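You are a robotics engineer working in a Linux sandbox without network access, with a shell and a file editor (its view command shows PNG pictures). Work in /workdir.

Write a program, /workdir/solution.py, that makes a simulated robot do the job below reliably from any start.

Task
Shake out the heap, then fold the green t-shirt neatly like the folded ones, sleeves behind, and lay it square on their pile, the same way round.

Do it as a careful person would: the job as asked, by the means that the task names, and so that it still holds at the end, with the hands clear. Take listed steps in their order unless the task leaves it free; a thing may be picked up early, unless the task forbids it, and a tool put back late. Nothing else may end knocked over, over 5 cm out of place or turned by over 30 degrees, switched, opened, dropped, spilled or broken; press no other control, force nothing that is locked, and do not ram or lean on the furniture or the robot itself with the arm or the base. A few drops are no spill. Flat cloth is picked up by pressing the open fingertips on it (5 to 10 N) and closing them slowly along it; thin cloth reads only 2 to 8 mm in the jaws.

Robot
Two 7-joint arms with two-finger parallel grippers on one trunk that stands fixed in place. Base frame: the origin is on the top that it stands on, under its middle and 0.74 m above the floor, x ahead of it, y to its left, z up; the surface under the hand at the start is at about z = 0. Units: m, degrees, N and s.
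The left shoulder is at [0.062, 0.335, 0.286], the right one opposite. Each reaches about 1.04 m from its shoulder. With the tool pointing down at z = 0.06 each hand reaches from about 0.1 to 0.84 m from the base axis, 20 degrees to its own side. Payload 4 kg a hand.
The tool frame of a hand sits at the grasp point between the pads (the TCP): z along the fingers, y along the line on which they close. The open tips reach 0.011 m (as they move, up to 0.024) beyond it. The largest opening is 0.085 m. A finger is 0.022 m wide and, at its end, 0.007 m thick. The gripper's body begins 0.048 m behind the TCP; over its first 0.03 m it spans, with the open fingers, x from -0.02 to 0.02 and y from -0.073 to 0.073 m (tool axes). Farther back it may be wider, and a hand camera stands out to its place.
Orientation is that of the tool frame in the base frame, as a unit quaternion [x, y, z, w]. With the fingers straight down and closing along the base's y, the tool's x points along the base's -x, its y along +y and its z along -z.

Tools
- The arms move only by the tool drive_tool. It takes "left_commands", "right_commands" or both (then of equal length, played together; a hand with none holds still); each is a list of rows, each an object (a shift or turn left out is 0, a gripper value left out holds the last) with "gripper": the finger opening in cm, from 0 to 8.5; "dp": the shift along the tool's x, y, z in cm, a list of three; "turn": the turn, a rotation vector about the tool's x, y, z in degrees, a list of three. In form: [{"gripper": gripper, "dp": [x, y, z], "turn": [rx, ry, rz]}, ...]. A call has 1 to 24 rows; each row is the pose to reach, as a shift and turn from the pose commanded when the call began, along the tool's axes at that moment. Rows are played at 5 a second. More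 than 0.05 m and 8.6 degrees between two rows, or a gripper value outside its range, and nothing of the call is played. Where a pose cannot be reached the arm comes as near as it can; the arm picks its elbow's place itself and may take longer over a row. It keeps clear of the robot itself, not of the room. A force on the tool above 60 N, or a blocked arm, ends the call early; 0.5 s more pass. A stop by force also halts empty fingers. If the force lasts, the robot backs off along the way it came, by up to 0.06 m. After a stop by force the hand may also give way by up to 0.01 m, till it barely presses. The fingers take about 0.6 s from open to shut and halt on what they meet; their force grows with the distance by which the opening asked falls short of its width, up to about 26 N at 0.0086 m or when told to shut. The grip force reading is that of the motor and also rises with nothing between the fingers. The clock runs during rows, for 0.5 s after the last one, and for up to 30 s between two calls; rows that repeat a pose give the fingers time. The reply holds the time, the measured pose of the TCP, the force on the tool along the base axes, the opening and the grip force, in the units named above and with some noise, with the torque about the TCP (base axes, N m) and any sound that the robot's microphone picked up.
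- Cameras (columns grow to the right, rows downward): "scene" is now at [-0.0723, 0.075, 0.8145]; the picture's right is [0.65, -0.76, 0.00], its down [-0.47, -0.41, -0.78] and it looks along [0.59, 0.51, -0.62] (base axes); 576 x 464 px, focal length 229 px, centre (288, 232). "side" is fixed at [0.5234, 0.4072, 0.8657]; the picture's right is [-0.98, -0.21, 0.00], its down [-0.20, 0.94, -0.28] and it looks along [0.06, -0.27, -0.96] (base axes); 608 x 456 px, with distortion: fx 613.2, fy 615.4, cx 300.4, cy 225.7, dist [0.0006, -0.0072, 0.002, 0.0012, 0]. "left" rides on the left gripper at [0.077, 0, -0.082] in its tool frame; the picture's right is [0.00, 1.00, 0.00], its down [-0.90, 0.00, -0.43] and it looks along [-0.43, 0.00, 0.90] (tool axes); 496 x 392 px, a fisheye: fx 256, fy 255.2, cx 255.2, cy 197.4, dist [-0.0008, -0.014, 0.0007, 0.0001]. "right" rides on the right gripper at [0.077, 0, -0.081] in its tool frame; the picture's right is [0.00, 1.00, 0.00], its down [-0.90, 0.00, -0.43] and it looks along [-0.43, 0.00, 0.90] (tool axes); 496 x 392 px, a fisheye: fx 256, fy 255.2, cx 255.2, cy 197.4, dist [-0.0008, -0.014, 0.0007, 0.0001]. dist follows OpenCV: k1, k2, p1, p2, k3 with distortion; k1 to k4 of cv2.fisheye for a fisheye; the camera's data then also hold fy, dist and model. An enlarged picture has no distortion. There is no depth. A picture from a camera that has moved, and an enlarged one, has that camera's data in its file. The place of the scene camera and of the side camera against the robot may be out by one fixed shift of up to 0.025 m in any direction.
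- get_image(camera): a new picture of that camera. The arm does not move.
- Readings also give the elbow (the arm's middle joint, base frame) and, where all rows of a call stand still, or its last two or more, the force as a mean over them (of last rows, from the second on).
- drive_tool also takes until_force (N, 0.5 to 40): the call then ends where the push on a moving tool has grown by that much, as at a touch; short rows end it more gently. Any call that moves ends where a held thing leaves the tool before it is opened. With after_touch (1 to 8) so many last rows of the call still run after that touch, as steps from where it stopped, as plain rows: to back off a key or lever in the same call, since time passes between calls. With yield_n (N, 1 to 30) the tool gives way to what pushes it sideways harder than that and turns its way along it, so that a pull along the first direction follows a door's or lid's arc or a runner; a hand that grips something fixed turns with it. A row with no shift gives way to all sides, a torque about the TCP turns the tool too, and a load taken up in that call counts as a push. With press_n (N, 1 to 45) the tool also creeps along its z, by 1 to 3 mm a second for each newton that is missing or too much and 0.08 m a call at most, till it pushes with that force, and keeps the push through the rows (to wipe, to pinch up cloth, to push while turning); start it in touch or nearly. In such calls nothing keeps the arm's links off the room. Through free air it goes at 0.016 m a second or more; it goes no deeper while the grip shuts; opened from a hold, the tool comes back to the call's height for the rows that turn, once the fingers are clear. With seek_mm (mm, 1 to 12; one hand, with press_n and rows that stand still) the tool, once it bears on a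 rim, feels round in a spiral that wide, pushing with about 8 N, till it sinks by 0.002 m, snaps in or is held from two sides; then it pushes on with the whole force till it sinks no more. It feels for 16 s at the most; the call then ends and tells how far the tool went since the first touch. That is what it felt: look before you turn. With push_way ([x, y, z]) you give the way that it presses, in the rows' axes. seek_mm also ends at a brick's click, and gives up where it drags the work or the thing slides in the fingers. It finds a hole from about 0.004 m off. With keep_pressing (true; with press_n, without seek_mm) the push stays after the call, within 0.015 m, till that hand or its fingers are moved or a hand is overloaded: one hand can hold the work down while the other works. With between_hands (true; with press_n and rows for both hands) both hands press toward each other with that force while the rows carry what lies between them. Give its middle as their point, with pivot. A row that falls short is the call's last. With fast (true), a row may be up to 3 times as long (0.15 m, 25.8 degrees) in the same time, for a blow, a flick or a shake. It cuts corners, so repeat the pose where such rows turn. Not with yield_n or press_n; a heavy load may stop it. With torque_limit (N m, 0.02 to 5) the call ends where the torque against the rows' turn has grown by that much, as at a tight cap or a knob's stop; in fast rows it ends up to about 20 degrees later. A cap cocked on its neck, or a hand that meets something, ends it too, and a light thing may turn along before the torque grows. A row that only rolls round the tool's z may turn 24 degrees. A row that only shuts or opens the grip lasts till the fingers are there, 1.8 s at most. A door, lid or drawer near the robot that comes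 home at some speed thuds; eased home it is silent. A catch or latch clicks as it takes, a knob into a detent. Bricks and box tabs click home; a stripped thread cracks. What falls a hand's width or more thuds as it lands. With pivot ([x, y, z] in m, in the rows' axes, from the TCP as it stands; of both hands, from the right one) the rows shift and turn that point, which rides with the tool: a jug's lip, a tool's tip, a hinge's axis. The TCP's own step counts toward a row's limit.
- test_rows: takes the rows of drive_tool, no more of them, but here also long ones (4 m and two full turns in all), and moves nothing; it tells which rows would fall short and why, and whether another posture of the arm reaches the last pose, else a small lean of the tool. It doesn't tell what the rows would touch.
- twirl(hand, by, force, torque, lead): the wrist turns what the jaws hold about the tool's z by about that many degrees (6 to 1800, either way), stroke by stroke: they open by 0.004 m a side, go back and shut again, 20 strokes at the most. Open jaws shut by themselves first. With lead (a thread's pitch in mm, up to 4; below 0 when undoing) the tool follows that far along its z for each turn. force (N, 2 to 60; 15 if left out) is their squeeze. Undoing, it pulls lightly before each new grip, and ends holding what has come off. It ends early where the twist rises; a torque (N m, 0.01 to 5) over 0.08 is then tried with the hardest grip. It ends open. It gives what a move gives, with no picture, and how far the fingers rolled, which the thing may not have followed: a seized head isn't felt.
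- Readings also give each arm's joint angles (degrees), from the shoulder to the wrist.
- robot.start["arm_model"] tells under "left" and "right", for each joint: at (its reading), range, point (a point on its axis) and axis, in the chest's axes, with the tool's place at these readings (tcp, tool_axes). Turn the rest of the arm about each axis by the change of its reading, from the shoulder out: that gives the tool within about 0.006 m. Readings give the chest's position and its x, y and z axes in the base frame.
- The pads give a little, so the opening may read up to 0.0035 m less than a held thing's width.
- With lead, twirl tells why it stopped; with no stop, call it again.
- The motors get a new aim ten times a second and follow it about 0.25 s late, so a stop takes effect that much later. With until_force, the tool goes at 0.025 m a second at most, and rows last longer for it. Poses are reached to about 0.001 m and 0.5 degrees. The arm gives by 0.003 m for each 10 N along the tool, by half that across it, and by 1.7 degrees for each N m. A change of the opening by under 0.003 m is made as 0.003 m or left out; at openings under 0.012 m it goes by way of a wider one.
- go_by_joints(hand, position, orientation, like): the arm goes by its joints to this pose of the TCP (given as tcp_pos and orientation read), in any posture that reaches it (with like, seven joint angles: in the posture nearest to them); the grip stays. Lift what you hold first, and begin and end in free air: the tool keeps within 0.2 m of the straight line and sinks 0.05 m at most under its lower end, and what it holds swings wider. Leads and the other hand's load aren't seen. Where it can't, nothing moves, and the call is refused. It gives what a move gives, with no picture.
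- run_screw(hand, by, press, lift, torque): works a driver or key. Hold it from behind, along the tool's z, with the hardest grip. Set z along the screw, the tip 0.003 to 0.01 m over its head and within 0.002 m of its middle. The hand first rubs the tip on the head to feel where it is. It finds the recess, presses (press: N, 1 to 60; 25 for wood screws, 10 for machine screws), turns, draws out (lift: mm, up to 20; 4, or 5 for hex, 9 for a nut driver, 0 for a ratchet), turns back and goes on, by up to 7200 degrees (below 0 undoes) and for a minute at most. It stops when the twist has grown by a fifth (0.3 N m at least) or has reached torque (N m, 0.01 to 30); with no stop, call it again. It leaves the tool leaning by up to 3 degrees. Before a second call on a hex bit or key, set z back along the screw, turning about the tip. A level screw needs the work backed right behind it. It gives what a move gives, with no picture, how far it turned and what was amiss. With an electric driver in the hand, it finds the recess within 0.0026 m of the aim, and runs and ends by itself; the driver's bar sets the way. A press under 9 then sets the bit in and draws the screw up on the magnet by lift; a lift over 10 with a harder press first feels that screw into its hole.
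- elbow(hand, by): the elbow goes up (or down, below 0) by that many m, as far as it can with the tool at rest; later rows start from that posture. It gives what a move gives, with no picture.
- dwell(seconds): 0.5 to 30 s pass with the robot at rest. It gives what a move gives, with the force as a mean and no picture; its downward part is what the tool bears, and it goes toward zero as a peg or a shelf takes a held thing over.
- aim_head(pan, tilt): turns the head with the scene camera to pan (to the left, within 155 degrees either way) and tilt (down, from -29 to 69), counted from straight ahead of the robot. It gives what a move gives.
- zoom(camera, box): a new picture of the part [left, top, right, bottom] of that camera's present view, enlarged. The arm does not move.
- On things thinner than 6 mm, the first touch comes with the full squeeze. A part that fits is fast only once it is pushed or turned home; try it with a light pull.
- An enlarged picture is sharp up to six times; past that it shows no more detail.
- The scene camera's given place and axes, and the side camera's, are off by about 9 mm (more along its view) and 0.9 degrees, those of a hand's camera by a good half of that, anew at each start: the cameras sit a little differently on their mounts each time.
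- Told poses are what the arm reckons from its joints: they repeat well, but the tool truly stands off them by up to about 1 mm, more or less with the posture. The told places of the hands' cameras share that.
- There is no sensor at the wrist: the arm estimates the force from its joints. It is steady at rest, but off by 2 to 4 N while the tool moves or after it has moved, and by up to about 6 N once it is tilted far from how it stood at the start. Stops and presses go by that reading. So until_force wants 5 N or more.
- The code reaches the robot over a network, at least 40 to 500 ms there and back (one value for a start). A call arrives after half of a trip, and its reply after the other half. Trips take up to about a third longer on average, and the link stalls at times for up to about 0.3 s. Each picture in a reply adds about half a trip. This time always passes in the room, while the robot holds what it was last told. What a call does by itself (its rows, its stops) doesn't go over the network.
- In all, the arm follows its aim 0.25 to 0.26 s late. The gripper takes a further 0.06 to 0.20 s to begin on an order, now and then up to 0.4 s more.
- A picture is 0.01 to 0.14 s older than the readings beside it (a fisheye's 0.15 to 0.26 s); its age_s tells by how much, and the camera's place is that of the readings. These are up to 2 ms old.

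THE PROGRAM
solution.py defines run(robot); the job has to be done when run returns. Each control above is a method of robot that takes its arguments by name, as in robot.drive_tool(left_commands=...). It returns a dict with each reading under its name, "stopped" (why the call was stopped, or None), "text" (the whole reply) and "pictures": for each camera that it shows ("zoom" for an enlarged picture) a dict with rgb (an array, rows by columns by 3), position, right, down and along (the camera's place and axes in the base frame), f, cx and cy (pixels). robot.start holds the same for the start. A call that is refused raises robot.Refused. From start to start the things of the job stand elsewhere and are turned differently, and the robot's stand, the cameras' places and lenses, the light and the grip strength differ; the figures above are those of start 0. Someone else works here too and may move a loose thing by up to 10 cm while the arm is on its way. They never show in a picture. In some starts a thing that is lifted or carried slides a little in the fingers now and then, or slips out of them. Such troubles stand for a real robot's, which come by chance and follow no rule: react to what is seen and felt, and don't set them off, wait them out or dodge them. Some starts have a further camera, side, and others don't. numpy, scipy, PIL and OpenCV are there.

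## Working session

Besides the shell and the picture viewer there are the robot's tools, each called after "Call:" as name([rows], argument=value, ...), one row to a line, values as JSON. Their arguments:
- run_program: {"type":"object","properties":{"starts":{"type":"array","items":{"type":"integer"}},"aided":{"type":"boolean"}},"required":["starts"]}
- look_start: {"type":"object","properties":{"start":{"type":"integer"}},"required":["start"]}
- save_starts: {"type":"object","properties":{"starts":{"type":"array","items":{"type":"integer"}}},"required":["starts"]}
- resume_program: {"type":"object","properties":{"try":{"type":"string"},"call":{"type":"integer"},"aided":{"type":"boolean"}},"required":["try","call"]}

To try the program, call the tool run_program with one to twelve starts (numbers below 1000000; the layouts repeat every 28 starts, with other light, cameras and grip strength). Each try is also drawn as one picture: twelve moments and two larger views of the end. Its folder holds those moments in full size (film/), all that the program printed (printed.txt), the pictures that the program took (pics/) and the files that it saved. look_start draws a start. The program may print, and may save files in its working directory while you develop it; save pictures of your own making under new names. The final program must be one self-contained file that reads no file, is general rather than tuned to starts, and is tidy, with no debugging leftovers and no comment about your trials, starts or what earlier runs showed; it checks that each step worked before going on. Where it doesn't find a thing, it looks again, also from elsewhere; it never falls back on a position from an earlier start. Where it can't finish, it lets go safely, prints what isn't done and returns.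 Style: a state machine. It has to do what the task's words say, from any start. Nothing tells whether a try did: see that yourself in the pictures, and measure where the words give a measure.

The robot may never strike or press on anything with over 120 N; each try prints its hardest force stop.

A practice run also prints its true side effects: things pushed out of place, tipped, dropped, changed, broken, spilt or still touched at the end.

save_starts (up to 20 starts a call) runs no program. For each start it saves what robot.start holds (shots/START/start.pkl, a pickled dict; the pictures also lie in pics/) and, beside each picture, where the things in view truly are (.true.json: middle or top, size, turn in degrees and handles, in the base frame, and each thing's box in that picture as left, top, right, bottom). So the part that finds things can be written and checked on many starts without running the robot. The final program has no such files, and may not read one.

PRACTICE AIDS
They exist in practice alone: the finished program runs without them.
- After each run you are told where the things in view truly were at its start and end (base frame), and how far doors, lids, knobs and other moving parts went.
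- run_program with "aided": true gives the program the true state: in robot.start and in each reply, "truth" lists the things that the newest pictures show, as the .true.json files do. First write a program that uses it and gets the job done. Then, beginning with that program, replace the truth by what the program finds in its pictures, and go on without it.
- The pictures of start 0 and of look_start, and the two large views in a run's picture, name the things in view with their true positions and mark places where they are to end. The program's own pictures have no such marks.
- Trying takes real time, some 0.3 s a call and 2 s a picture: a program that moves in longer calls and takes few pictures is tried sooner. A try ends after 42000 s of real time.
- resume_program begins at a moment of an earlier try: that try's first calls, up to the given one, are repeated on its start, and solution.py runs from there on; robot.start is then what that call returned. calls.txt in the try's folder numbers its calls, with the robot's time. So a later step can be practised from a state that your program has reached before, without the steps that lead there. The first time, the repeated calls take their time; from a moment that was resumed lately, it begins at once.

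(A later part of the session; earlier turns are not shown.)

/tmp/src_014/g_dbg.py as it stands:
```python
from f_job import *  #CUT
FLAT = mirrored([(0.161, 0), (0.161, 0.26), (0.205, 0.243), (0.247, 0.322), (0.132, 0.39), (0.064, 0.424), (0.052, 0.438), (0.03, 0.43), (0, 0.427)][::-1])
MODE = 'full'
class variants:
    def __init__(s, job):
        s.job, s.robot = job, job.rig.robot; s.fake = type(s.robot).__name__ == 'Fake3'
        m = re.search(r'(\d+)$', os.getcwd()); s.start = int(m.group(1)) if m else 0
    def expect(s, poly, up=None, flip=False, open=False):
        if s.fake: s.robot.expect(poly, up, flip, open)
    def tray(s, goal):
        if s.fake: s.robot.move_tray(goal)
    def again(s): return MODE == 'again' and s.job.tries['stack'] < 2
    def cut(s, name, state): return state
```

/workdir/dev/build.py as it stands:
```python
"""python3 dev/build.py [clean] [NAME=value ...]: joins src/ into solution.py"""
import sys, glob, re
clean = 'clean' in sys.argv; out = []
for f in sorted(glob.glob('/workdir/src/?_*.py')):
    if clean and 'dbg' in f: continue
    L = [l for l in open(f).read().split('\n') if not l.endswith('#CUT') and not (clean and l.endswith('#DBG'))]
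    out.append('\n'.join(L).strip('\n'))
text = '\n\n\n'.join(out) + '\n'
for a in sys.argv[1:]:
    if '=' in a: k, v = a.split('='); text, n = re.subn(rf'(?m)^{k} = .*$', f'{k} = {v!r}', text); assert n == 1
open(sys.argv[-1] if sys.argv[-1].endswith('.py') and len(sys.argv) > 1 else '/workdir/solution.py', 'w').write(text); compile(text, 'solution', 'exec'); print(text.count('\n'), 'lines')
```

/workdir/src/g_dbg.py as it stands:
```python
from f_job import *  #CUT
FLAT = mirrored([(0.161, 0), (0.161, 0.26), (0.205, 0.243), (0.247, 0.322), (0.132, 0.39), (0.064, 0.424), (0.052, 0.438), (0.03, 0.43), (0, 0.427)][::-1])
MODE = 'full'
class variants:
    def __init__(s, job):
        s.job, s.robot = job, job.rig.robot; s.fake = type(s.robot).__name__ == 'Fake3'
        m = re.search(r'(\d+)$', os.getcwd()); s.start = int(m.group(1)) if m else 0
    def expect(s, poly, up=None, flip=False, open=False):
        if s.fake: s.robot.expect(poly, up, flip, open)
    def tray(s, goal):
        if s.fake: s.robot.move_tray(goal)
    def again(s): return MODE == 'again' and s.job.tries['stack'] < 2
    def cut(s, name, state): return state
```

```bash
cd /workdir && cat src/d_plan.py
```

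```text
from c_rig import *  #CUT
# ---------------------------------------------------------------- Where to work

SPOTS = Grid((0.08, -0.6), (0.8, 0.66), 0.015).xy.reshape(-1, 2)
FEET = (((0.0, 0.0), 0.07), (shoulder('left'), 0.06), (shoulder('right'), 0.06))
EDGE_LEANS = np.array([0, 6, -6, 12, -12, 18, -18, 24, -24])
LEAN_APART, RIM_LEAN, PACK_HALF, LOW, DRAG = 12.0, 12.0, 0.071, 0.02, 0.04
BITE_SHIFTS = sorted(itertools.product(np.arange(18) * 0.005, np.arange(-4, 5) * 0.01), key=norm)


def patch(*rows):
    """Points across a shape that is given as (y, half width) rows."""
    return np.array([(x, y) for y, half in rows for x in np.linspace(-half, half, 7)])


HUNG_BY_TIPS = patch((0, 0.2), (0.07, 0.18), (0.14, 0.17), (0.21, 0.17), (0.29, 0.17))
TRAY_RIM = trace(rectangle(TRAY_SIZE))
PACK_ROOM = trace(rectangle((0.24, 0.3)) + (0, 0.105), 0.06)
LYING_OPEN = patch((-0.02, 0.17), (0.07, 0.17), (0.15, 0.165), (0.23, 0.205), (0.305, 0.255), (0.37, 0.14), (0.42, 0.06))


class Bite:
    """A pinch across an edge, or many such: one finger lands `deep` inside it, the other beside it."""

    def __init__(self, edge, inward, deep, thick=0.0, floor=0.0):
        self.inward, self.thick, self.floor, self.opening = inward, thick, floor, deep + 0.011
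        self.grip = edge + deep * unit(inward)
        self.at = self.grip - self.opening / 2 * unit(inward)

    def options(self, hand):
        """The leans that a hand may take along the edge, and the arm's room with each."""
        extra = EDGE_LEANS.reshape((-1,) + (1,) * (self.at.ndim - 1))
        leans = extra[..., None] * unit(self.inward + 90) + math.degrees(self.thick / self.opening) * unit(self.inward)
        return leans, np.minimum(reach_margin(hand, self.at, self.floor, leans), 0.04 - 0.0012 * np.abs(extra))

    def room(self, hand):
        return self.options(hand)[1].max(0)


def pair_rooms(left, right):
    """The rooms of the left arm, of the right arm and between them, for each lean of the one and each of the other."""
    (a, left_room), (b, right_room) = left.options('left'), right.options('right')
    between = np.minimum(hands_apart(left.at, right.at, a[:, None], b[None]), 0.04)
    return np.array(np.broadcast_arrays(left_room[:, None], right_room[None], between))


def pair_room(left, right):
    return pair_rooms(left, right).min(0).max((0, 1))


def pinch_leans(bites):
    """The leans that give the hands most room at their bites, and the least room that is left."""
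    rooms = pair_rooms(*map(bites.get, HANDS)) if len(bites) > 1 else np.array([b.options(h)[1] for h, b in bites.items()])
    best = np.unravel_index((rooms.min(0) + 0.1 * rooms.sum(0)).argmax(), rooms.shape[1:])
    return {h: bites[h].options(h)[0][k] for h, k in zip(sorted(bites), best)}, rooms.min(0)[best]


def leans_apart(places):
    """Two hands that work close together lean away from each other."""
    if len(places) == 1:
        return {h: np.zeros(2) for h in places}
    gap = places['right'] - places['left']
    return {h: SIDE[h] * LEAN_APART * np.clip((0.32 - norm(gap)) / 0.07, 0, 1) * unit(angle_of(gap)) for h in HANDS}


@functools.lru_cache(maxsize=None)
def reach_map(hand, z):
    """The room of a hand that carries cloth at this height; the higher it is, the more it may lean."""
    return least_lean(hand, ROOM.xy, z, most=1 + 2 * round(9 + 35 * z))[1]


def both_reach(z, left, right):
    rooms = [ROOM.read(reach_map(h, z), xy) for h, xy in zip(HANDS, (left, right))]
    return np.minimum.reduce([*rooms, arms_apart(left, right)])


def edge_rooms(foot, half, thick=0.0, floor=0.0):
    """The room of two hands at the edge along the frame's x axis: with the left one on its left, and on its right."""
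    bites = [Bite(foot.world((s * half, 0)), foot.up, 0.03, thick, floor) for s in (-1, 1)]
    return np.array([pair_room(*bites), pair_room(*bites[::-1])])


def fold_room(hem):
    """The room of the hands in all the folds of a shirt that lies open."""
    rooms = [edge_rooms(hem.moved(0, y), PACK_HALF, 0.003)[0] for y in (0, 0.18)]
    rooms.append(both_reach(LOW, *pack_places(hem.moved(0, 0.38))))
    for s in (-1, 1):
        bites = [Bite(hem.world((s * x, y)), hem.up + 90 * s, 0.03) for x, y in ((0.16, 0.015), (0.24, 0.325))]
        ends = hem.world((s * 0.03, 0.015)), hem.world((-s * 0.06, 0.32))
        rooms.append(np.maximum(*[np.minimum(pair_room(*bites[::way]), both_reach(LOW, *ends[::way])) for way in (1, -1)]))
    return np.minimum.reduce(rooms)


def pack_places(fold):
    """Where the two hands hold a pack by its folded edge, if they face the frame's way."""
    return [fold.world((-SIDE[h] * PACK_HALF, 0.01)) for h in HANDS]


def stacking_room(pile):
    """For two hands that lay a pack on the pile: their room, their lean at the end and their twists on the way."""
    aim, rooms, twists = wrap(pile.up + 180), [], []
    for y, z in ((0.22, 0.24), (0.07, 0.12), (-0.08, 0.012)):
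        tips = pack_places(pile.moved(0, y, 180))
        leans, room = zip(*[least_lean(h, xy, PILE_TOP + z, LEAN_APART * unit(aim - 90 * SIDE[h])) for h, xy in zip(HANDS, tips)])
        rooms += [*room, hands_apart(*tips, *leans)]
        twists.append([aim - bearing(h, xy) for h, xy in zip(HANDS, tips)])
    return np.minimum.reduce(rooms), np.maximum(*map(norm, leans)), np.array(twists)


def twist_room(twists, places):
    """The room in the last joints for these twists after a pinch at these places, one camera at least turned outward."""
    first = [[facing(*places) - bearing(h, xy)] for h, xy in zip(HANDS, places)]
    low, high = np.minimum(twists.min(0), first), np.maximum(twists.max(0), first)
    most = [np.maximum(high + quarters, -low - quarters).max(0) for quarters in ([[90], [-90]], 90, -90)]
    return (MOST_TWIST - np.minimum.reduce(most)) * 0.002


def trailed(frame, shift):
    """Where a frame ends if its origin is drawn along a straight line and its body trails behind."""
    back = angle_of(-shift)
    slant = np.tan(np.radians(wrap(frame.up - back)) / 2) * np.exp(-norm(shift) / 0.17)
    return Frame(frame.origin + shift, back + 2 * np.degrees(np.arctan(slant)))


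def rim_grip(tray):
    """Where the fingertips go on the tray's rim, in the middle of the side by the collars, and their lean."""
    return tray.world((0, TRAY_SIZE[1] / 2 - 0.002)), RIM_LEAN * unit(tray.up + 180)


def rating(hands, cloth):
    """Room for the hands and for the cloth as one figure, in which any lack counts heavily."""
    lack = np.minimum(2 * hands, 0) + np.minimum(cloth, 0)
    return np.minimum(2 * hands, 0.04) + np.minimum(cloth, 0.03) + 3 * lack + 0.05 * (hands + cloth)


def best_spot(lay_room, next_room):
    """The best rating for a lay toward the robot and the step after it, and the frame at which that lay ends."""
    found = []
    for up in range(-110, 111, 5):
        hands, cloth = lay_room(Frame(SPOTS, up))
        few = np.argsort(-rating(hands, cloth))[:200]
        value = rating(np.minimum(hands[few], next_room(Frame(SPOTS[few], up))), cloth[few]) - 0.00005 * abs(up)
        found.append((value.max(), Frame(SPOTS[few[value.argmax()]], up)))
    return max(found, key=lambda f: f[0])


class Bench:
    """The table with the robot's feet and the tray on it."""

    def __init__(self, table, tray):
        self.tray = tray
        self.on_table = ROOM.depth(ROOM.fill(table))
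        self.off_feet = np.minimum.reduce([norm(ROOM.xy - foot) - radius for foot, radius in FEET])
        self.off_tray = -ROOM.depth(ROOM.fill(tray.world(rectangle(TRAY_SIZE))))
        self.free = np.minimum.reduce([self.on_table, self.off_feet, self.off_tray])

    def room(self, xy):
        return ROOM.read(self.free, xy)

    def finger_room(self, xy, held=False):
        """The room to pinch an edge at these places, or to hold it there."""
        room = np.minimum(self.off_feet - 0.02, self.off_tray - 0.035)
        return ROOM.read(room if held else np.minimum(room, self.on_table - 0.015), xy).min()

    def on_pile(self, xy):
        return (np.abs(self.tray.local(xy)) < np.array(PILE_SIZE) / 2 + 0.005).all()

    def bite(self, outline, edge, inward, deep, thick=0.0):
        """A bite at this edge, moved onto the cloth where the fingers would take the tray's rim or miss the table."""
        for shift in BITE_SHIFTS:
            place = edge + turned(shift, inward)
            bite = Bite(place, inward, deep, thick, PILE_TOP * self.on_pile(place + deep * unit(inward)))
            jaws = bite.at + np.linspace(-0.5, 0.5, 9)[:, None] * bite.opening * unit(inward)
            off_rim = norm(self.tray.local(jaws)[:, None] - TRAY_RIM).min()
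            clear = bite.floor or (off_rim > 0.025 and ROOM.read(self.on_table, jaws).min() > 0.012)
            if clear and (not any(shift) or outline.depth(bite.grip[None]) > 0.011):
                break
        any(shift) and log('BITE shifted', *shift)  #DBG
        return bite

    def lay_room(self, end, span, hang, shape, slack=0.0):
        """The room of the hands and of the cloth in a lay that ends at y = 0; `slack` adds to that of its body."""
        x, at = span / 2, end.world
        way = [(0, LOW), *[(DRAG + z, max(z, LOW)) for z in np.linspace(0, hang + 0.03, 6)]]
        hands = [both_reach(z, at((-x, y)), at((x, y))) for y, z in way]
        clear = [ROOM.read(self.off_tray, at((s * x, y))) - 0.07 for s in (-1, 1) for y in (-0.03, 0.03, 0.09)]
        cloth = [self.room(at(p)) + slack for p in shape] + [self.room(at((s * x, -0.02))) - 0.02 for s in (-1, 1)]
        return np.minimum.reduce(hands + clear), np.minimum.reduce(cloth)

    def drag_target(self, bites):
        """Which hand drags which of two bites where, so that both hands reach them after; and where the other ends."""
        found = []
        for (bite, rest), hand in itertools.product((bites, bites[::-1]), HANDS):
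            gap = norm(SPOTS - rest.at)
            trailing = SPOTS + (rest.at - SPOTS) * np.minimum(1, 0.34 / (gap + 1e-6))[:, None]
            after = [np.minimum.reduce([reach_margin('left', a, 0.0, np.zeros(2)), reach_margin('right', b, 0.0, np.zeros(2)), arms_apart(a, b)])
                     for a, b in ((SPOTS, trailing), (trailing, SPOTS))]
            hands = np.minimum(np.maximum(*after) - 0.03, ROOM.read(reach_map(hand, LOW), SPOTS))
            cloth = np.minimum.reduce([self.room(SPOTS) - 0.05, self.room((SPOTS + trailing) / 2) - 0.06, self.room(trailing)])
            value = rating(np.minimum(hands, bite.room(hand)), cloth)
            value -= 0.08 * norm(SPOTS - bite.at) + 0.5 * np.maximum(0.27 - gap, 0)
            found.append((value.max(), hand, bite, SPOTS[value.argmax()], trailing[value.argmax()]))
        log('DRAG', max(f[0] for f in found))  #DBG
        return max(found, key=lambda f: f[0])[1:]

    def tray_moves(self, hand):
        """The places to which this hand can slide the tray, and the points that its rim passes on the way to each."""
        spots = np.vstack([self.tray.origin, SPOTS[norm(SPOTS - self.tray.origin) < 0.42]])
        turns = np.array(sorted(range(-120, 121, 10), key=abs))
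        goals = Frame(np.repeat(spots, len(turns), 0), self.tray.up + np.tile(turns, len(spots)))
        rim, passed = np.vstack([trace(rectangle(TRAY_SIZE), 0.05), (0, TRAY_SIZE[1] / 2 + 0.015)]), []
        for share in np.linspace(1, 0.2, 5):
            tray = self.tray.toward(goals, share)
            (xy, lean), points = rim_grip(tray), np.stack([tray.world(p) for p in rim], 1)
            free = np.minimum.reduce([ROOM.read(self.on_table, tray.origin) - 0.115, reach_margin(hand, xy, 0.0, lean) - 0.005,
                                      ROOM.read(self.off_feet, points).min(1) - 0.015]) > 0
            free[0] = True
            goals, passed = goals.picked(free), [p[free] for p in (*passed, points)]
        return goals, np.hstack(passed)

    def pack_moves(self, fold):
        """The places to which both hands can draw a pack by its folded edge."""
        for far, turn in itertools.product(np.arange(0.06, 0.31, 0.04), range(-45, 46, 15)):
            way = [trailed(fold, share * far * unit(fold.up + 180 + turn)) for share in (0.3, 0.6, 1.0)]
            room = min(*[edge_rooms(f, PACK_HALF, 0.005)[0] for f in way], both_reach(LOW, *pack_places(way[-1].moved(0, -0.03))))
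            if room > 0.012 and all(self.room(f.world(PACK_ROOM)).min() > 0 for f in way):
                yield way[-1]

    def tray_costs(self, goals, lean):
        moved = np.arange(len(lean)) > 0
        return 0.002 * lean + 0.02 * moved + 0.03 * norm(goals.origin - self.tray.origin) + 0.0001 * np.abs(goals.up - self.tray.up)

    def stacking_plan(self, hand, fold):
        """Where to draw the pack and where to slide the tray (None: leave it), so that both hands can stack them."""
        goals, passed = self.tray_moves(hand)
        (room, lean, twists), found = stacking_room(goals), []
        for pack in (fold, *self.pack_moves(fold)):
            value = 10 * np.minimum(np.minimum(room, twist_room(twists, pack_places(pack))), 0.015) - self.tray_costs(goals, lean)
            value[1:][ROOM.read(ROOM.fill(pack.world(PACK_ROOM)), passed[1:]).any(1)] = -np.inf
            value -= 0.025 * (pack is not fold) + 0.03 * norm(pack.origin - fold.origin)
            best = value.argmax()
            found.append((value[best], None if pack is fold else pack, goals.picked(best) if best else None))
            found[-1] += (room[best], twist_room(twists, pack_places(pack))[best], lean[best])  #DBG
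        best = max(found, key=lambda f: f[0]); log('PLAN stack', best[0], 'pack', best[1] and np.array(fold.offset_to(best[1])), 'tray', best[2] and np.array([*best[2].origin, wrap(best[2].up), best[2].up - self.tray.up]), 'room', *best[3:])  #DBG
        return max(found, key=lambda f: f[0])[1:3]

    def restacking_plan(self, hand):
        """Where to slide the tray (None: leave it), so that both hands can take the pack from the pile and lay it again."""
        goals = self.tray_moves(hand)[0]
        room, lean, _ = stacking_room(goals)
        room = np.minimum(room, edge_rooms(goals.moved(0, -PILE_SIZE[1] / 2), PACK_HALF, 0.005, PILE_TOP)[1])
        best = (10 * np.minimum(room, 0.015) - self.tray_costs(goals, lean)).argmax()
        log('PLAN restack', goals.picked(best).origin, wrap(goals.up[best]), room[best], room[0])  #DBG
        return goals.picked(best) if best else None
```

```bash
cd /workdir && sed -i "s/def again(s): return MODE == 'again' and s.job.tries\['stack'\] < 2/def again(s): return (MODE == 'again' or s.start in (114, 124)) and s.job.tries['stack'] < 2/" src/g_dbg.py && grep again src/g_dbg.py && python3 dev/build.py && rm -rf /tmp/src_015 && cp -r src /tmp/src_015 && grep RESULT runs/014_start84/debug.txt
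```

```text
    def again(s): return (MODE == 'again' or s.start in (114, 124)) and s.job.tries['stack'] < 2
1688 lines
RESULT 84 lay 1 err [ 0.001  0.006 -2.618] size 0.18 0.24 stray 0.006 neck 0.012 mark 3.847 beyond [0.01  0.017] shapely True call 324
```

Call:
run_program(starts=[134,119,128,130,133,118,124,114,115,117,121,125])

```text
start 134: the program ran to its end; ended at 225 s after 197 calls; force stops 0; side effects: child tee on the floor; picture: runs/015_start134/film.png
truly, at the start (base frame, m): green t-shirt middle [0.471, 0.305, 0.032], its own corners (two of the hem, then the upper outer ends) [[0.512, 0.373, 0.001], [0.478, 0.308, 0.001], [0.362, 0.32, 0.001], [0.566, 0.307, 0.001]], the middle of its top edge [0.405, 0.248, 0.005], 21% lying open; folded yellow t-shirt middle [0.188, 0.524, 0.037], turned -128.0 degrees; folded red t-shirt middle [0.193, 0.529, 0.016], turned -130.0 degrees; laundry tray middle [0.187, 0.528, 0.007], turned -129.0 degrees
truly, at the end (base frame, m): green t-shirt middle [0.353, -0.283, -0.721], its own corners (two of the hem, then the upper outer ends) [[0.413, -0.211, -0.738], [0.49, -0.118, -0.733], [0.288, -0.257, -0.731], [0.343, -0.361, -0.739]], the middle of its top edge [0.221, -0.37, -0.709], 28% lying open; folded yellow t-shirt middle [0.188, 0.524, 0.037], turned -128.0 degrees; folded red t-shirt middle [0.193, 0.529, 0.016], turned -130.0 degrees; laundry tray middle [0.187, 0.528, 0.007], turned -129.0 degrees
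truly, parts that move: brown carton left top flap turns from 90 (shut) to 0 (open) degrees: 0 at the start, 0 to 0 on the way, 0 at the end; brown carton front top flap turns from 90 (shut) to 0 (open) degrees: 0 at the start, 0 to 0 on the way, 0 at the end; brown carton back top flap turns from 90 (shut) to 0 (open) degrees: 0 at the start, 0 to 0 on the way, 0 at the end
inspect: the shirt is not in sight as a whole
inspect: the shirt is not in sight as a whole
inspect: the shirt is not in sight as a whole
inspect: the shirt is not in sight as a whole
inspect: the shirt is not in sight as a whole
inspect: the shirt is not in sight as a whole
inspect: the shirt is not in sight as a whole
inspect: the shirt is not in sight as a whole
inspect: the shirt is not in sight as a whole
inspect: the shirt is not in sight as a whole
inspect: the shirt is not in sight as a whole
inspect: the shirt is not in sight as a whole
inspect: the shirt is not in sight as a whole
inspect: the shirt is not in sight as a whole
inspect: the shirt is not in sight as a whole
inspect: the shirt is not in sight as a whole
inspect: the shirt is not in sight as a whole
inspect: the shirt is not in sight as a whole
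inspect: the shirt is not in sight as a whole
inspect: the shirt is not in sight as a whole
inspect: the shirt is not in sight as a whole
Not done: the shirt is not folded and not on the pile.
clock 225.1 {'survey': 1, 'shake_out': 1}

start 119: the program ran to its end; ended at 445 s after 146 calls; force stops 0; side effects: none; picture: runs/015_start119/film.png
truly, at the start (base frame, m): green t-shirt middle [0.595, -0.12, 0.032], its own corners (two of the hem, then the upper outer ends) [[0.673, -0.106, 0.001], [0.602, -0.123, 0.001], [0.534, -0.028, 0.001], [0.659, -0.19, 0.001]], the middle of its top edge [0.509, -0.108, 0.005], 21% lying open; folded yellow t-shirt middle [0.55, 0.201, 0.037], turned -177.0 degrees; folded red t-shirt middle [0.554, 0.201, 0.016], turned -180.0 degrees; laundry tray middle [0.553, 0.204, 0.007], turned -178.0 degrees
truly, at the end (base frame, m): green t-shirt middle [0.551, 0.211, 0.061], its own corners (two of the hem, then the upper outer ends) [[0.593, 0.156, 0.053], [0.507, 0.145, 0.05], [0.585, 0.186, 0.065], [0.528, 0.152, 0.067]], the middle of its top edge [0.566, 0.074, 0.046], 30% lying open
fold_hem: the left hand holds no cloth
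The shirt lies folded on the pile.
clock 444.6 {'survey': 1, 'shake_out': 1, 'spread': 1, 'fold_side': 2, 'fold_hem': 2, 'fetch_tray': 1, 'stack': 1, 'return_tray': 1}

start 128: the program ran to its end; ended at 495 s after 161 calls; force stops 0; side effects: none; picture: runs/015_start128/film.png
truly, at the start (base frame, m): green t-shirt middle [0.408, -0.448, 0.032], its own corners (two of the hem, then the upper outer ends) [[0.477, -0.486, 0.001], [0.412, -0.454, 0.001], [0.42, -0.338, 0.001], [0.413, -0.542, 0.001]], the middle of its top edge [0.35, -0.383, 0.005], 20% lying open; folded yellow t-shirt middle [0.609, -0.194, 0.037], turned 141.0 degrees; folded red t-shirt middle [0.613, -0.199, 0.016], turned 138.0 degrees; laundry tray middle [0.613, -0.194, 0.007], turned 139.0 degrees
truly, at the end (base frame, m): green t-shirt middle [0.616, -0.188, 0.062], its own corners (two of the hem, then the upper outer ends) [[0.606, -0.275, 0.054], [0.534, -0.22, 0.057], [0.597, -0.206, 0.052], [0.571, -0.234, 0.072]], the middle of its top edge [0.534, -0.281, 0.049], 28% lying open
The shirt lies folded on the pile.
clock 494.5 {'survey': 1, 'shake_out': 1, 'spread': 1, 'fold_side': 2, 'fold_hem': 1, 'draw_pack': 1, 'fetch_tray': 2, 'stack': 1, 'return_tray': 1}

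start 130: the program ran to its end; ended at 392 s after 134 calls; force stops 0; side effects: none; picture: runs/015_start130/film.png
truly, at the start (base frame, m): green t-shirt middle [0.594, -0.118, 0.032], its own corners (two of the hem, then the upper outer ends) [[0.671, -0.099, 0.001], [0.601, -0.121, 0.001], [0.526, -0.031, 0.001], [0.663, -0.183, 0.001]], the middle of its top edge [0.507, -0.113, 0.005], 21% lying open; folded yellow t-shirt middle [0.545, 0.173, 0.037], turned -174.0 degrees; folded red t-shirt middle [0.551, 0.172, 0.016], turned -177.0 degrees; laundry tray middle [0.548, 0.176, 0.007], turned -176.0 degrees
truly, at the end (base frame, m): green t-shirt middle [0.549, 0.18, 0.062], its own corners (two of the hem, then the upper outer ends) [[0.628, 0.094, 0.053], [0.507, 0.106, 0.066], [0.516, 0.159, 0.064], [0.562, 0.136, 0.07]], the middle of its top edge [0.567, 0.062, 0.049], 28% lying open
The shirt lies folded on the pile.
clock 391.4 {'survey': 1, 'shake_out': 1, 'spread': 1, 'fold_side': 2, 'fold_hem': 1, 'fetch_tray': 1, 'stack': 1, 'return_tray': 1}

start 133: the program ran to its end; ended at 399 s after 136 calls; force stops 0; side effects: none; picture: runs/015_start133/film.png
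truly, at the start (base frame, m): green t-shirt middle [0.554, -0.153, 0.032], its own corners (two of the hem, then the upper outer ends) [[0.632, -0.138, 0.001], [0.561, -0.155, 0.001], [0.493, -0.061, 0.001], [0.619, -0.222, 0.001]], the middle of its top edge [0.468, -0.141, 0.005], 21% lying open; folded yellow t-shirt middle [0.564, 0.173, 0.037], turned -174.0 degrees; folded red t-shirt middle [0.571, 0.172, 0.016], turned -176.0 degrees; laundry tray middle [0.567, 0.176, 0.007], turned -175.0 degrees
truly, at the end (base frame, m): green t-shirt middle [0.566, 0.176, 0.06], its own corners (two of the hem, then the upper outer ends) [[0.623, 0.114, 0.054], [0.508, 0.12, 0.06], [0.586, 0.122, 0.065], [0.558, 0.108, 0.057]], the middle of its top edge [0.567, 0.045, 0.037], 32% lying open
The shirt lies folded on the pile.
clock 399.1 {'survey': 1, 'shake_out': 1, 'spread': 1, 'fold_side': 2, 'fold_hem': 1, 'fetch_tray': 1, 'stack': 1, 'return_tray': 1}

start 118: the program ran to its end; ended at 470 s after 158 calls; force stops 0; side effects: none; picture: runs/015_start118/film.png
truly, at the start (base frame, m): green t-shirt middle [0.59, -0.135, 0.032], its own corners (two of the hem, then the upper outer ends) [[0.667, -0.153, 0.001], [0.595, -0.14, 0.001], [0.57, -0.026, 0.001], [0.62, -0.224, 0.001]], the middle of its top edge [0.516, -0.089, 0.005], 21% lying open; folded yellow t-shirt middle [0.578, 0.179, 0.037], turned -180.0 degrees; folded red t-shirt middle [0.581, 0.18, 0.016], turned 178.0 degrees; laundry tray middle [0.581, 0.182, 0.007], turned 179.0 degrees
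truly, at the end (base frame, m): green t-shirt middle [0.581, 0.185, 0.06], its own corners (two of the hem, then the upper outer ends) [[0.641, 0.114, 0.049], [0.529, 0.12, 0.052], [0.591, 0.096, 0.053], [0.551, 0.185, 0.057]], the middle of its top edge [0.594, 0.055, 0.038], 31% lying open
fold_hem: the left hand holds no cloth
fold_hem: the left hand holds no cloth
The shirt lies folded on the pile.
clock 469.9 {'survey': 1, 'shake_out': 1, 'spread': 1, 'fold_side': 2, 'fold_hem': 3, 'fetch_tray': 1, 'stack': 1, 'return_tray': 1}

start 124: the program ran to its end; ended at 1040 s after 388 calls; force stops 0; side effects: none; picture: runs/015_start124/film.png
truly, at the start (base frame, m): green t-shirt middle [0.461, -0.521, 0.032], its own corners (two of the hem, then the upper outer ends) [[0.519, -0.576, 0.001], [0.463, -0.528, 0.001], [0.499, -0.418, 0.001], [0.443, -0.614, 0.001]], the middle of its top edge [0.42, -0.445, 0.005], 20% lying open
truly, at the end (base frame, m): green t-shirt middle [0.695, -0.235, 0.062], its own corners (two of the hem, then the upper outer ends) [[0.683, -0.3, 0.066], [0.596, -0.224, 0.062], [0.63, -0.236, 0.064], [0.702, -0.274, 0.064]], the middle of its top edge [0.627, -0.346, 0.049], 28% lying open
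fold_hem: the right hand holds no cloth
fold_hem: the right hand holds no cloth
fold_hem: the right hand holds no cloth
shake_out: the left hand holds no cloth
shake_out: an arm fell short
The shirt lies folded on the pile.
clock 1039.6 {'survey': 1, 'fetch': 3, 'shake_out': 4, 'spread': 4, 'fold_side': 4, 'fold_hem': 5, 'fetch_tray': 2, 'stack': 2, 'return_tray': 3}

start 114: the program ran to its end; ended at 2202 s after 774 calls; force stops 0; side effects: none; picture: runs/015_start114/film.png
truly, at the start (base frame, m): green t-shirt middle [0.56, 0.33, 0.032], its own corners (two of the hem, then the upper outer ends) [[0.631, 0.365, 0.001], [0.567, 0.329, 0.001], [0.475, 0.401, 0.001], [0.641, 0.281, 0.001]], the middle of its top edge [0.474, 0.317, 0.005], 20% lying open; folded yellow t-shirt middle [0.295, 0.582, 0.037], turned -130.0 degrees; folded red t-shirt middle [0.3, 0.586, 0.016], turned -132.0 degrees; laundry tray middle [0.295, 0.586, 0.007], turned -131.0 degrees
truly, at the end (base frame, m): green t-shirt middle [0.284, 0.587, 0.061], its own corners (two of the hem, then the upper outer ends) [[0.362, 0.579, 0.058], [0.317, 0.5, 0.051], [0.3, 0.556, 0.059], [0.298, 0.624, 0.056]], the middle of its top edge [0.397, 0.516, 0.047], 28% lying open; folded yellow t-shirt middle [0.293, 0.574, 0.037], turned -129.0 degrees; folded red t-shirt middle [0.298, 0.578, 0.016], turned -132.0 degrees; laundry tray middle [0.293, 0.577, 0.007], turned -130.0 degrees
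truly, parts that move: brown carton left top flap turns from 90 (shut) to 0 (open) degrees: 0 at the start, 0 to 0 on the way, 0 at the end; brown carton front top flap turns from 90 (shut) to 0 (open) degrees: 0 at the start, 0 to 0 on the way, 0 at the end; brown carton back top flap turns from 90 (shut) to 0 (open) degrees: 0 at the start, 0 to 0 on the way, 0 at the end
fold_hem: the left hand holds no cloth
spread: the left hand holds no cloth
spread: the left hand holds no cloth
spread: the left hand holds no cloth
shake_out: the left hand holds no cloth
shake_out: the left hand holds no cloth
shake_out: the left hand holds no cloth
The shirt lies folded on the pile.
clock 2201.9 {'survey': 1, 'shake_out': 9, 'spread': 17, 'fold_side': 8, 'fold_hem': 3, 'draw_pack': 2, 'fetch_tray': 2, 'stack': 2, 'return_tray': 3, 'fetch': 8}

start 115: the program ran to its end; ended at 558 s after 178 calls; force stops 0; side effects: none; picture: runs/015_start115/film.png
truly, at the start (base frame, m): green t-shirt middle [0.559, 0.294, 0.032], its own corners (two of the hem, then the upper outer ends) [[0.591, 0.366, 0.001], [0.565, 0.298, 0.001], [0.449, 0.295, 0.001], [0.653, 0.307, 0.001]], the middle of its top edge [0.501, 0.229, 0.005], 21% lying open; folded yellow t-shirt middle [0.327, 0.532, 0.037], turned -140.0 degrees; folded red t-shirt middle [0.324, 0.532, 0.016], turned -143.0 degrees; laundry tray middle [0.327, 0.536, 0.007], turned -142.0 degrees
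truly, at the end (base frame, m): green t-shirt middle [0.318, 0.537, 0.06], its own corners (two of the hem, then the upper outer ends) [[0.416, 0.518, 0.056], [0.327, 0.439, 0.051], [0.321, 0.491, 0.063], [0.365, 0.49, 0.056]], the middle of its top edge [0.393, 0.43, 0.048], 31% lying open; folded yellow t-shirt middle [0.329, 0.532, 0.037], turned -140.0 degrees; folded red t-shirt middle [0.327, 0.532, 0.016], turned -143.0 degrees; laundry tray middle [0.33, 0.536, 0.007], turned -142.0 degrees
truly, parts that move: brown carton back top flap turns from 90 (shut) to 0 (open) degrees: 0 at the start, 0 to 0 on the way, 0 at the end; brown carton left top flap turns from 90 (shut) to 0 (open) degrees: 0 at the start, 0 to 0 on the way, 0 at the end; brown carton front top flap turns from 90 (shut) to 0 (open) degrees: 0 at the start, 0 to 0 on the way, 0 at the end
The shirt lies folded on the pile.
clock 558.2 {'survey': 1, 'fetch': 1, 'shake_out': 1, 'spread': 2, 'fold_side': 2, 'fold_hem': 1, 'draw_pack': 1, 'fetch_tray': 1, 'stack': 1, 'return_tray': 1}

start 117: the program ran to its end; ended at 380 s after 244 calls; force stops 0; side effects: child tee on the floor; picture: runs/015_start117/film.png
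truly, at the start (base frame, m): green t-shirt middle [0.558, 0.405, 0.032], its own corners (two of the hem, then the upper outer ends) [[0.613, 0.462, 0.001], [0.565, 0.407, 0.001], [0.454, 0.443, 0.001], [0.651, 0.386, 0.001]], the middle of its top edge [0.481, 0.364, 0.005], 21% lying open; folded yellow t-shirt middle [0.319, 0.614, 0.037], turned -135.0 degrees; folded red t-shirt middle [0.319, 0.616, 0.016], turned -138.0 degrees; laundry tray middle [0.319, 0.618, 0.007], turned -136.0 degrees
truly, at the end (base frame, m): green t-shirt middle [0.47, -0.282, -0.724], its own corners (two of the hem, then the upper outer ends) [[0.558, -0.111, -0.735], [0.447, -0.172, -0.738], [0.48, -0.487, -0.732], [0.515, -0.35, -0.724]], the middle of its top edge [0.546, -0.288, -0.738], 33% lying open; folded yellow t-shirt middle [0.319, 0.614, 0.037], turned -135.0 degrees; folded red t-shirt middle [0.319, 0.616, 0.016], turned -138.0 degrees; laundry tray middle [0.319, 0.618, 0.007], turned -136.0 degrees
truly, parts that move: brown carton left top flap turns from 90 (shut) to 0 (open) degrees: 0 at the start, 0 to 0 on the way, 0 at the end; brown carton front top flap turns from 90 (shut) to 0 (open) degrees: 0 at the start, 0 to 0 on the way, 0 at the end; brown carton back top flap turns from 90 (shut) to 0 (open) degrees: 0 at the start, 0 to 0 on the way, 0 at the end; brown carton right top flap turns from 90 (shut) to 0 (open) degrees: -0 at the start, -0 to -0 on the way, -0 at the end; brown carton right wall turns from 90 (shut) to 0 (open) degrees: 2 at the start, 2 to 2 on the way, 2 at the end; brown carton back wall turns from 90 (shut) to 0 (open) degrees: 178 at the start, 178 to 178 on the way, 178 at the end
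shake_out: the left hand holds no cloth
shake_out: the left hand holds no cloth
fetch: the left hand holds no cloth
inspect: the shirt is not in sight as a whole
inspect: the shirt is not in sight as a whole
inspect: the shirt is not in sight as a whole
inspect: the shirt is not in sight as a whole
shake_out: the shirt has been moved
inspect: the shirt is not in sight as a whole
inspect: the shirt is not in sight as a whole
inspect: the shirt is not in sight as a whole
inspect: the shirt is not in sight as a whole
inspect: the shirt is not in sight as a whole
inspect: the shirt is not in sight as a whole
inspect: the shirt is not in sight as a whole
inspect: the shirt is not in sight as a whole
inspect: the shirt is not in sight as a whole
inspect: the shirt is not in sight as a whole
inspect: the shirt is not in sight as a whole
inspect: the shirt is not in sight as a whole
inspect: the shirt is not in sight as a whole
Not done: the shirt is not folded and not on the pile.
clock 380.1 {'survey': 1, 'fetch': 2, 'shake_out': 4}

start 121: the program ran to its end; ended at 388 s after 146 calls; force stops 0; side effects: none; picture: runs/015_start121/film.png
truly, at the start (base frame, m): green t-shirt middle [0.546, -0.122, 0.032], its own corners (two of the hem, then the upper outer ends) [[0.623, -0.14, 0.001], [0.551, -0.127, 0.001], [0.526, -0.013, 0.001], [0.576, -0.211, 0.001]], the middle of its top edge [0.472, -0.076, 0.005], 21% lying open; folded yellow t-shirt middle [0.556, 0.208, 0.037], turned -173.0 degrees; folded red t-shirt middle [0.564, 0.208, 0.016], turned -175.0 degrees; laundry tray middle [0.559, 0.211, 0.007], turned -174.0 degrees
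truly, at the end (base frame, m): green t-shirt middle [0.556, 0.217, 0.061], its own corners (two of the hem, then the upper outer ends) [[0.609, 0.17, 0.049], [0.523, 0.168, 0.06], [0.59, 0.169, 0.067], [0.566, 0.182, 0.059]], the middle of its top edge [0.564, 0.08, 0.037], 32% lying open
fold_hem: the right hand holds no cloth
The shirt lies folded on the pile.
clock 388.0 {'survey': 1, 'shake_out': 1, 'spread': 1, 'fold_side': 2, 'fold_hem': 2, 'fetch_tray': 1, 'stack': 1, 'return_tray': 1}

start 125: the program ran to its end; ended at 494 s after 150 calls; force stops 0; side effects: none; picture: runs/015_start125/film.png
truly, at the start (base frame, m): green t-shirt middle [0.514, 0.257, 0.032], its own corners (two of the hem, then the upper outer ends) [[0.575, 0.307, 0.001], [0.521, 0.258, 0.001], [0.416, 0.308, 0.001], [0.603, 0.226, 0.001]], the middle of its top edge [0.432, 0.226, 0.005], 20% lying open; folded yellow t-shirt middle [0.297, 0.503, 0.037], turned -138.0 degrees; folded red t-shirt middle [0.296, 0.504, 0.016], turned -141.0 degrees; laundry tray middle [0.298, 0.507, 0.007], turned -140.0 degrees
truly, at the end (base frame, m): green t-shirt middle [0.288, 0.505, 0.06], its own corners (two of the hem, then the upper outer ends) [[0.372, 0.469, 0.052], [0.278, 0.384, 0.049], [0.326, 0.488, 0.06], [0.288, 0.451, 0.074]], the middle of its top edge [0.377, 0.422, 0.049], 31% lying open; folded yellow t-shirt middle [0.297, 0.501, 0.037], turned -139.0 degrees; folded red t-shirt middle [0.296, 0.502, 0.016], turned -141.0 degrees; laundry tray middle [0.297, 0.505, 0.007], turned -140.0 degrees
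truly, parts that move: brown carton left top flap turns from 90 (shut) to 0 (open) degrees: 0 at the start, 0 to 0 on the way, 0 at the end; brown carton front top flap turns from 90 (shut) to 0 (open) degrees: 0 at the start, 0 to 0 on the way, 0 at the end; brown carton back top flap turns from 90 (shut) to 0 (open) degrees: 0 at the start, 0 to 0 on the way, 0 at the end
The shirt lies folded on the pile.
clock 493.6 {'survey': 1, 'shake_out': 1, 'spread': 1, 'fold_side': 2, 'fold_hem': 1, 'draw_pack': 1, 'fetch_tray': 1, 'stack': 1, 'return_tray': 1}
```

```bash
cd /workdir && grep -h RESULT runs/015_*/debug.txt; grep -v '^  ' runs/015_start134/debug.txt | head -30; echo; grep -v '^  ' runs/015_start117/debug.txt | head -70
```

```text
RESULT 114 lay 1 err [-0.009 -0.002  7.985] size 0.169 0.25 stray 0.008 neck 0.011 mark 2.692 beyond [0.032 0.027] shapely True call 159
RESULT 114 lay 2 err [-0.004  0.006  2.429] size 0.18 0.248 stray 0.009 neck 0.013 mark 2.926 beyond [0.012 0.02 ] shapely True call 763
RESULT 115 lay 1 err [0.003 0.005 0.936] size 0.189 0.246 stray 0.009 neck 0.015 mark 4.115 beyond [0.006 0.016] shapely True call 167
RESULT 118 lay 1 err [-0.001  0.009 -2.138] size 0.197 0.243 stray 0.005 neck 0.017 mark 3.45 beyond [0.01  0.021] shapely True call 147
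RESULT 119 lay 1 err [-0.006  0.005 -0.384] size 0.186 0.252 stray 0.004 neck 0.003 mark 3.209 beyond [0.007 0.018] shapely True call 136
RESULT 121 lay 1 err [ 0.002  0.006 -0.062] size 0.194 0.249 stray 0.004 neck 0.01 mark 3.09 beyond [0.005 0.016] shapely True call 135
RESULT 124 lay 1 err [ 0.003  0.002 -0.837] size 0.19 0.232 stray 0.004 neck 0.017 mark 2.243 beyond [0.005 0.006] shapely True call 173
RESULT 124 lay 2 err [-0.004  0.001  5.936] size 0.18 0.248 stray 0.007 neck 0.017 mark 2.632 beyond [0.018 0.021] shapely True call 378
RESULT 125 lay 1 err [ 0.001  0.005 -3.145] size 0.199 0.239 stray 0.007 neck 0.016 mark 4.02 beyond [0.012 0.016] shapely True call 139
RESULT 128 lay 1 err [-0.002  0.002 -0.73 ] size 0.173 0.233 stray 0.004 neck 0.003 mark 3.564 beyond [0.011 0.006] shapely True call 151
RESULT 130 lay 1 err [-0.001  0.007  0.925] size 0.182 0.232 stray 0.009 neck 0.006 mark 3.537 beyond [0.006 0.011] shapely True call 123
RESULT 133 lay 1 err [-0.002  0.009 -1.834] size 0.201 0.249 stray 0.007 neck 0.006 mark 3.608 beyond [0.011 0.022] shapely True call 124
STATE survey 0.0
TRAY call 9 0.964 [0.18  0.518] 140.8
PILE 0.975 [   0.001   -0.003 -177.459]
TABLE [-0.521  0.145  0.153  0.726  0.251  0.719  1.042 -0.197  1.035 -0.296  0.361 -0.877] green [0.47  0.272]
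STATE inspect 23.4
LOOK inspect call 12 area 0.028 True
SHIRT corners 0.0 hem 0.321 width 0.167 neck 0.881 len 0.163 skew 20.134 mark 0.725 at [0.497 0.392] -103.851
GLANCE call 13 0.936 [-0.016 -0.002] 0.8
BITE shifted 0.015 0.01
STATE shake_out 28.6
BITE shifted 0.015 0.01
PLAN shake 0.081 [ 0.335 -0.21 ] 0.0
headings ((55.09592226119435, True, 55.0), (32.65636996026602, False, 85.0))
pinch {'left': array([ 0.36 ,  0.329,  0.006, 55.   ,  0.   ,  0.   ,  0.051]), 'right': array([ 0.556,  0.312,  0.011, 85.   ,  2.092, 23.909,  0.051])} 0.011
still 0.0 1.0
still 0.0 1.0
SPAN 0.393
STATE inspect 73.2
LOOK inspect call 30 area 0.006 False
LOOK inspect call 32 area 0.006 False
LOOK inspect call 34 area 0.007 False
LOOK inspect call 36 area 0.007 False
FAILED inspect the shirt is not in sight as a whole 
STATE inspect 86.8
LOOK inspect call 38 area 0.006 False
LOOK inspect call 40 area 0.006 False
LOOK inspect call 42 area 0.007 False
LOOK inspect call 44 area 0.007 False
FAILED inspect the shirt is not in sight as a whole 
STATE inspect 93.5

STATE survey 0.0
TRAY call 9 1.0 [0.323 0.606] 133.6
PILE 0.963 [   0.001   -0.001 -177.63 ]
TABLE [-0.488  0.269  0.434  0.772  0.528  0.744  1.117 -0.336  1.089 -0.431  0.167 -0.934] green [0.518 0.376]
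STATE inspect 25.7
LOOK inspect call 12 area 0.028 True
SHIRT corners 0.0 hem 0.314 width 0.181 neck 0.891 len 0.162 skew 18.58 mark 0.79 at [0.611 0.465] -117.74
GLANCE call 13 0.891 [-0.005  0.005] -0.4
STATE fetch 29.6
DRAG 0.055
headings ((149.79842240813315, False, 45.0),)
pinch {'left': array([ 0.46 ,  0.438,  0.006, 45.   ,  0.   ,  0.   ,  0.051])} 0.04
still 0.0 1.0
STATE inspect 49.0
LOOK inspect call 23 area 0.038 True
SHIRT corners 0.874 hem 0.591 width 0.31 neck 0.781 len 0.169 skew 15.556 mark 0.462 at [0.575 0.266] 123.222
GLANCE call 24 0.791 [-0.002  0.007] -0.4
STATE shake_out 59.0
PLAN shake 0.083 [ 0.365 -0.21 ] 5.0
headings ((77.8014578871093, False, -10.0), (74.86336257296313, False, 35.0))
pinch {'left': array([  0.623,   0.422,   0.006, -10.   ,   0.   ,  -0.   ,   0.051]), 'right': array([ 0.481,  0.172,  0.006, 35.   , -0.   ,  0.   ,  0.051])} 0.04
still 0.0 1.0
still 0.0 1.0
SPAN 0.411
STATE inspect 101.3
LOOK inspect call 40 area 0.007 False
LOOK inspect call 42 area 0.008 False
LOOK inspect call 44 area 0.008 True
SHIRT corners 0.0 hem 0.251 width 0.163 neck 0.546 len 0.056 skew 7.441 mark 1.094 at [ 0.466 -0.17 ] -169.268
GLANCE call 45 0.236 [0.011 0.009] -0.4
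TRAY call 47 1.0 [0.317 0.623] 313.6
PILE 0.97 [-0.     0.002  2.355]
STATE shake_out 123.8
PLAN shake 0.081 [ 0.335 -0.21 ] 5.0
headings ((41.09562782359206, True, -25.00000000000003), (28.454490885576742, False, -25.0))
pinch {'left': array([  0.451,  -0.169,   0.008, -25.   ,  10.876,  -5.071,   0.051]), 'right': array([  0.443,  -0.307,   0.01 , -25.   , -16.314,   7.607,   0.051])} 0.018
still 0.105 1.0
still 0.043 1.0
FAILED shake_out the left hand holds no cloth 
STATE inspect 145.9
LOOK inspect call 59 area 0.007 False
LOOK inspect call 61 area 0.008 False
LOOK inspect call 63 area 0.008 True
SHIRT corners 0.0 hem 0.255 width 0.16 neck 0.509 len 0.056 skew 10.087 mark 1.232 at [ 0.455 -0.175] -166.646
GLANCE call 64 0.218 [0.018 0.   ] -1.2
TRAY call 66 1.0 [0.317 0.623] 313.2
PILE 0.968 [-0.     0.002  2.75 ]
STATE shake_out 166.6
PLAN shake 0.081 [ 0.335 -0.21 ] 5.0
headings ((36.62797498073655, True, -30.0), (17.623835515296573, False, -15.0))
pinch {'left': array([  0.442,  -0.175,   0.01 , -30.   ,  15.588,  -9.   ,   0.051]), 'right': array([  0.433,  -0.313,   0.008, -15.   , -11.591,   3.106,   0.051])} 0.018
still 0.115 1.0
still 0.037 1.0
FAILED shake_out the left hand holds no cloth 
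STATE inspect 186.0
LOOK inspect call 78 area 0.007 False
LOOK inspect call 80 area 0.008 False
LOOK inspect call 82 area 0.008 True
SHIRT corners 0.0 hem 0.251 width 0.158 neck 0.503 len 0.051 skew 7.638 mark 1.367 at [ 0.453 -0.175] -168.798
GLANCE call 83 0.245 [0.018 0.02 ] 1.2
TRAY call 85 1.0 [0.317 0.623] 313.2
PILE 0.97 [0.    0.002 2.864]
STATE fetch 207.0
DRAG 0.077
headings ((30.387043894569956, False, -50.00000000000003),)
pinch {'left': array([  0.449,  -0.176,   0.006, -50.   ,   0.   ,  -0.   ,   0.051])} 0.04
still 0.072 1.0
FAILED fetch the left hand holds no cloth 
STATE inspect 224.0
LOOK inspect call 94 area 0.007 False
```

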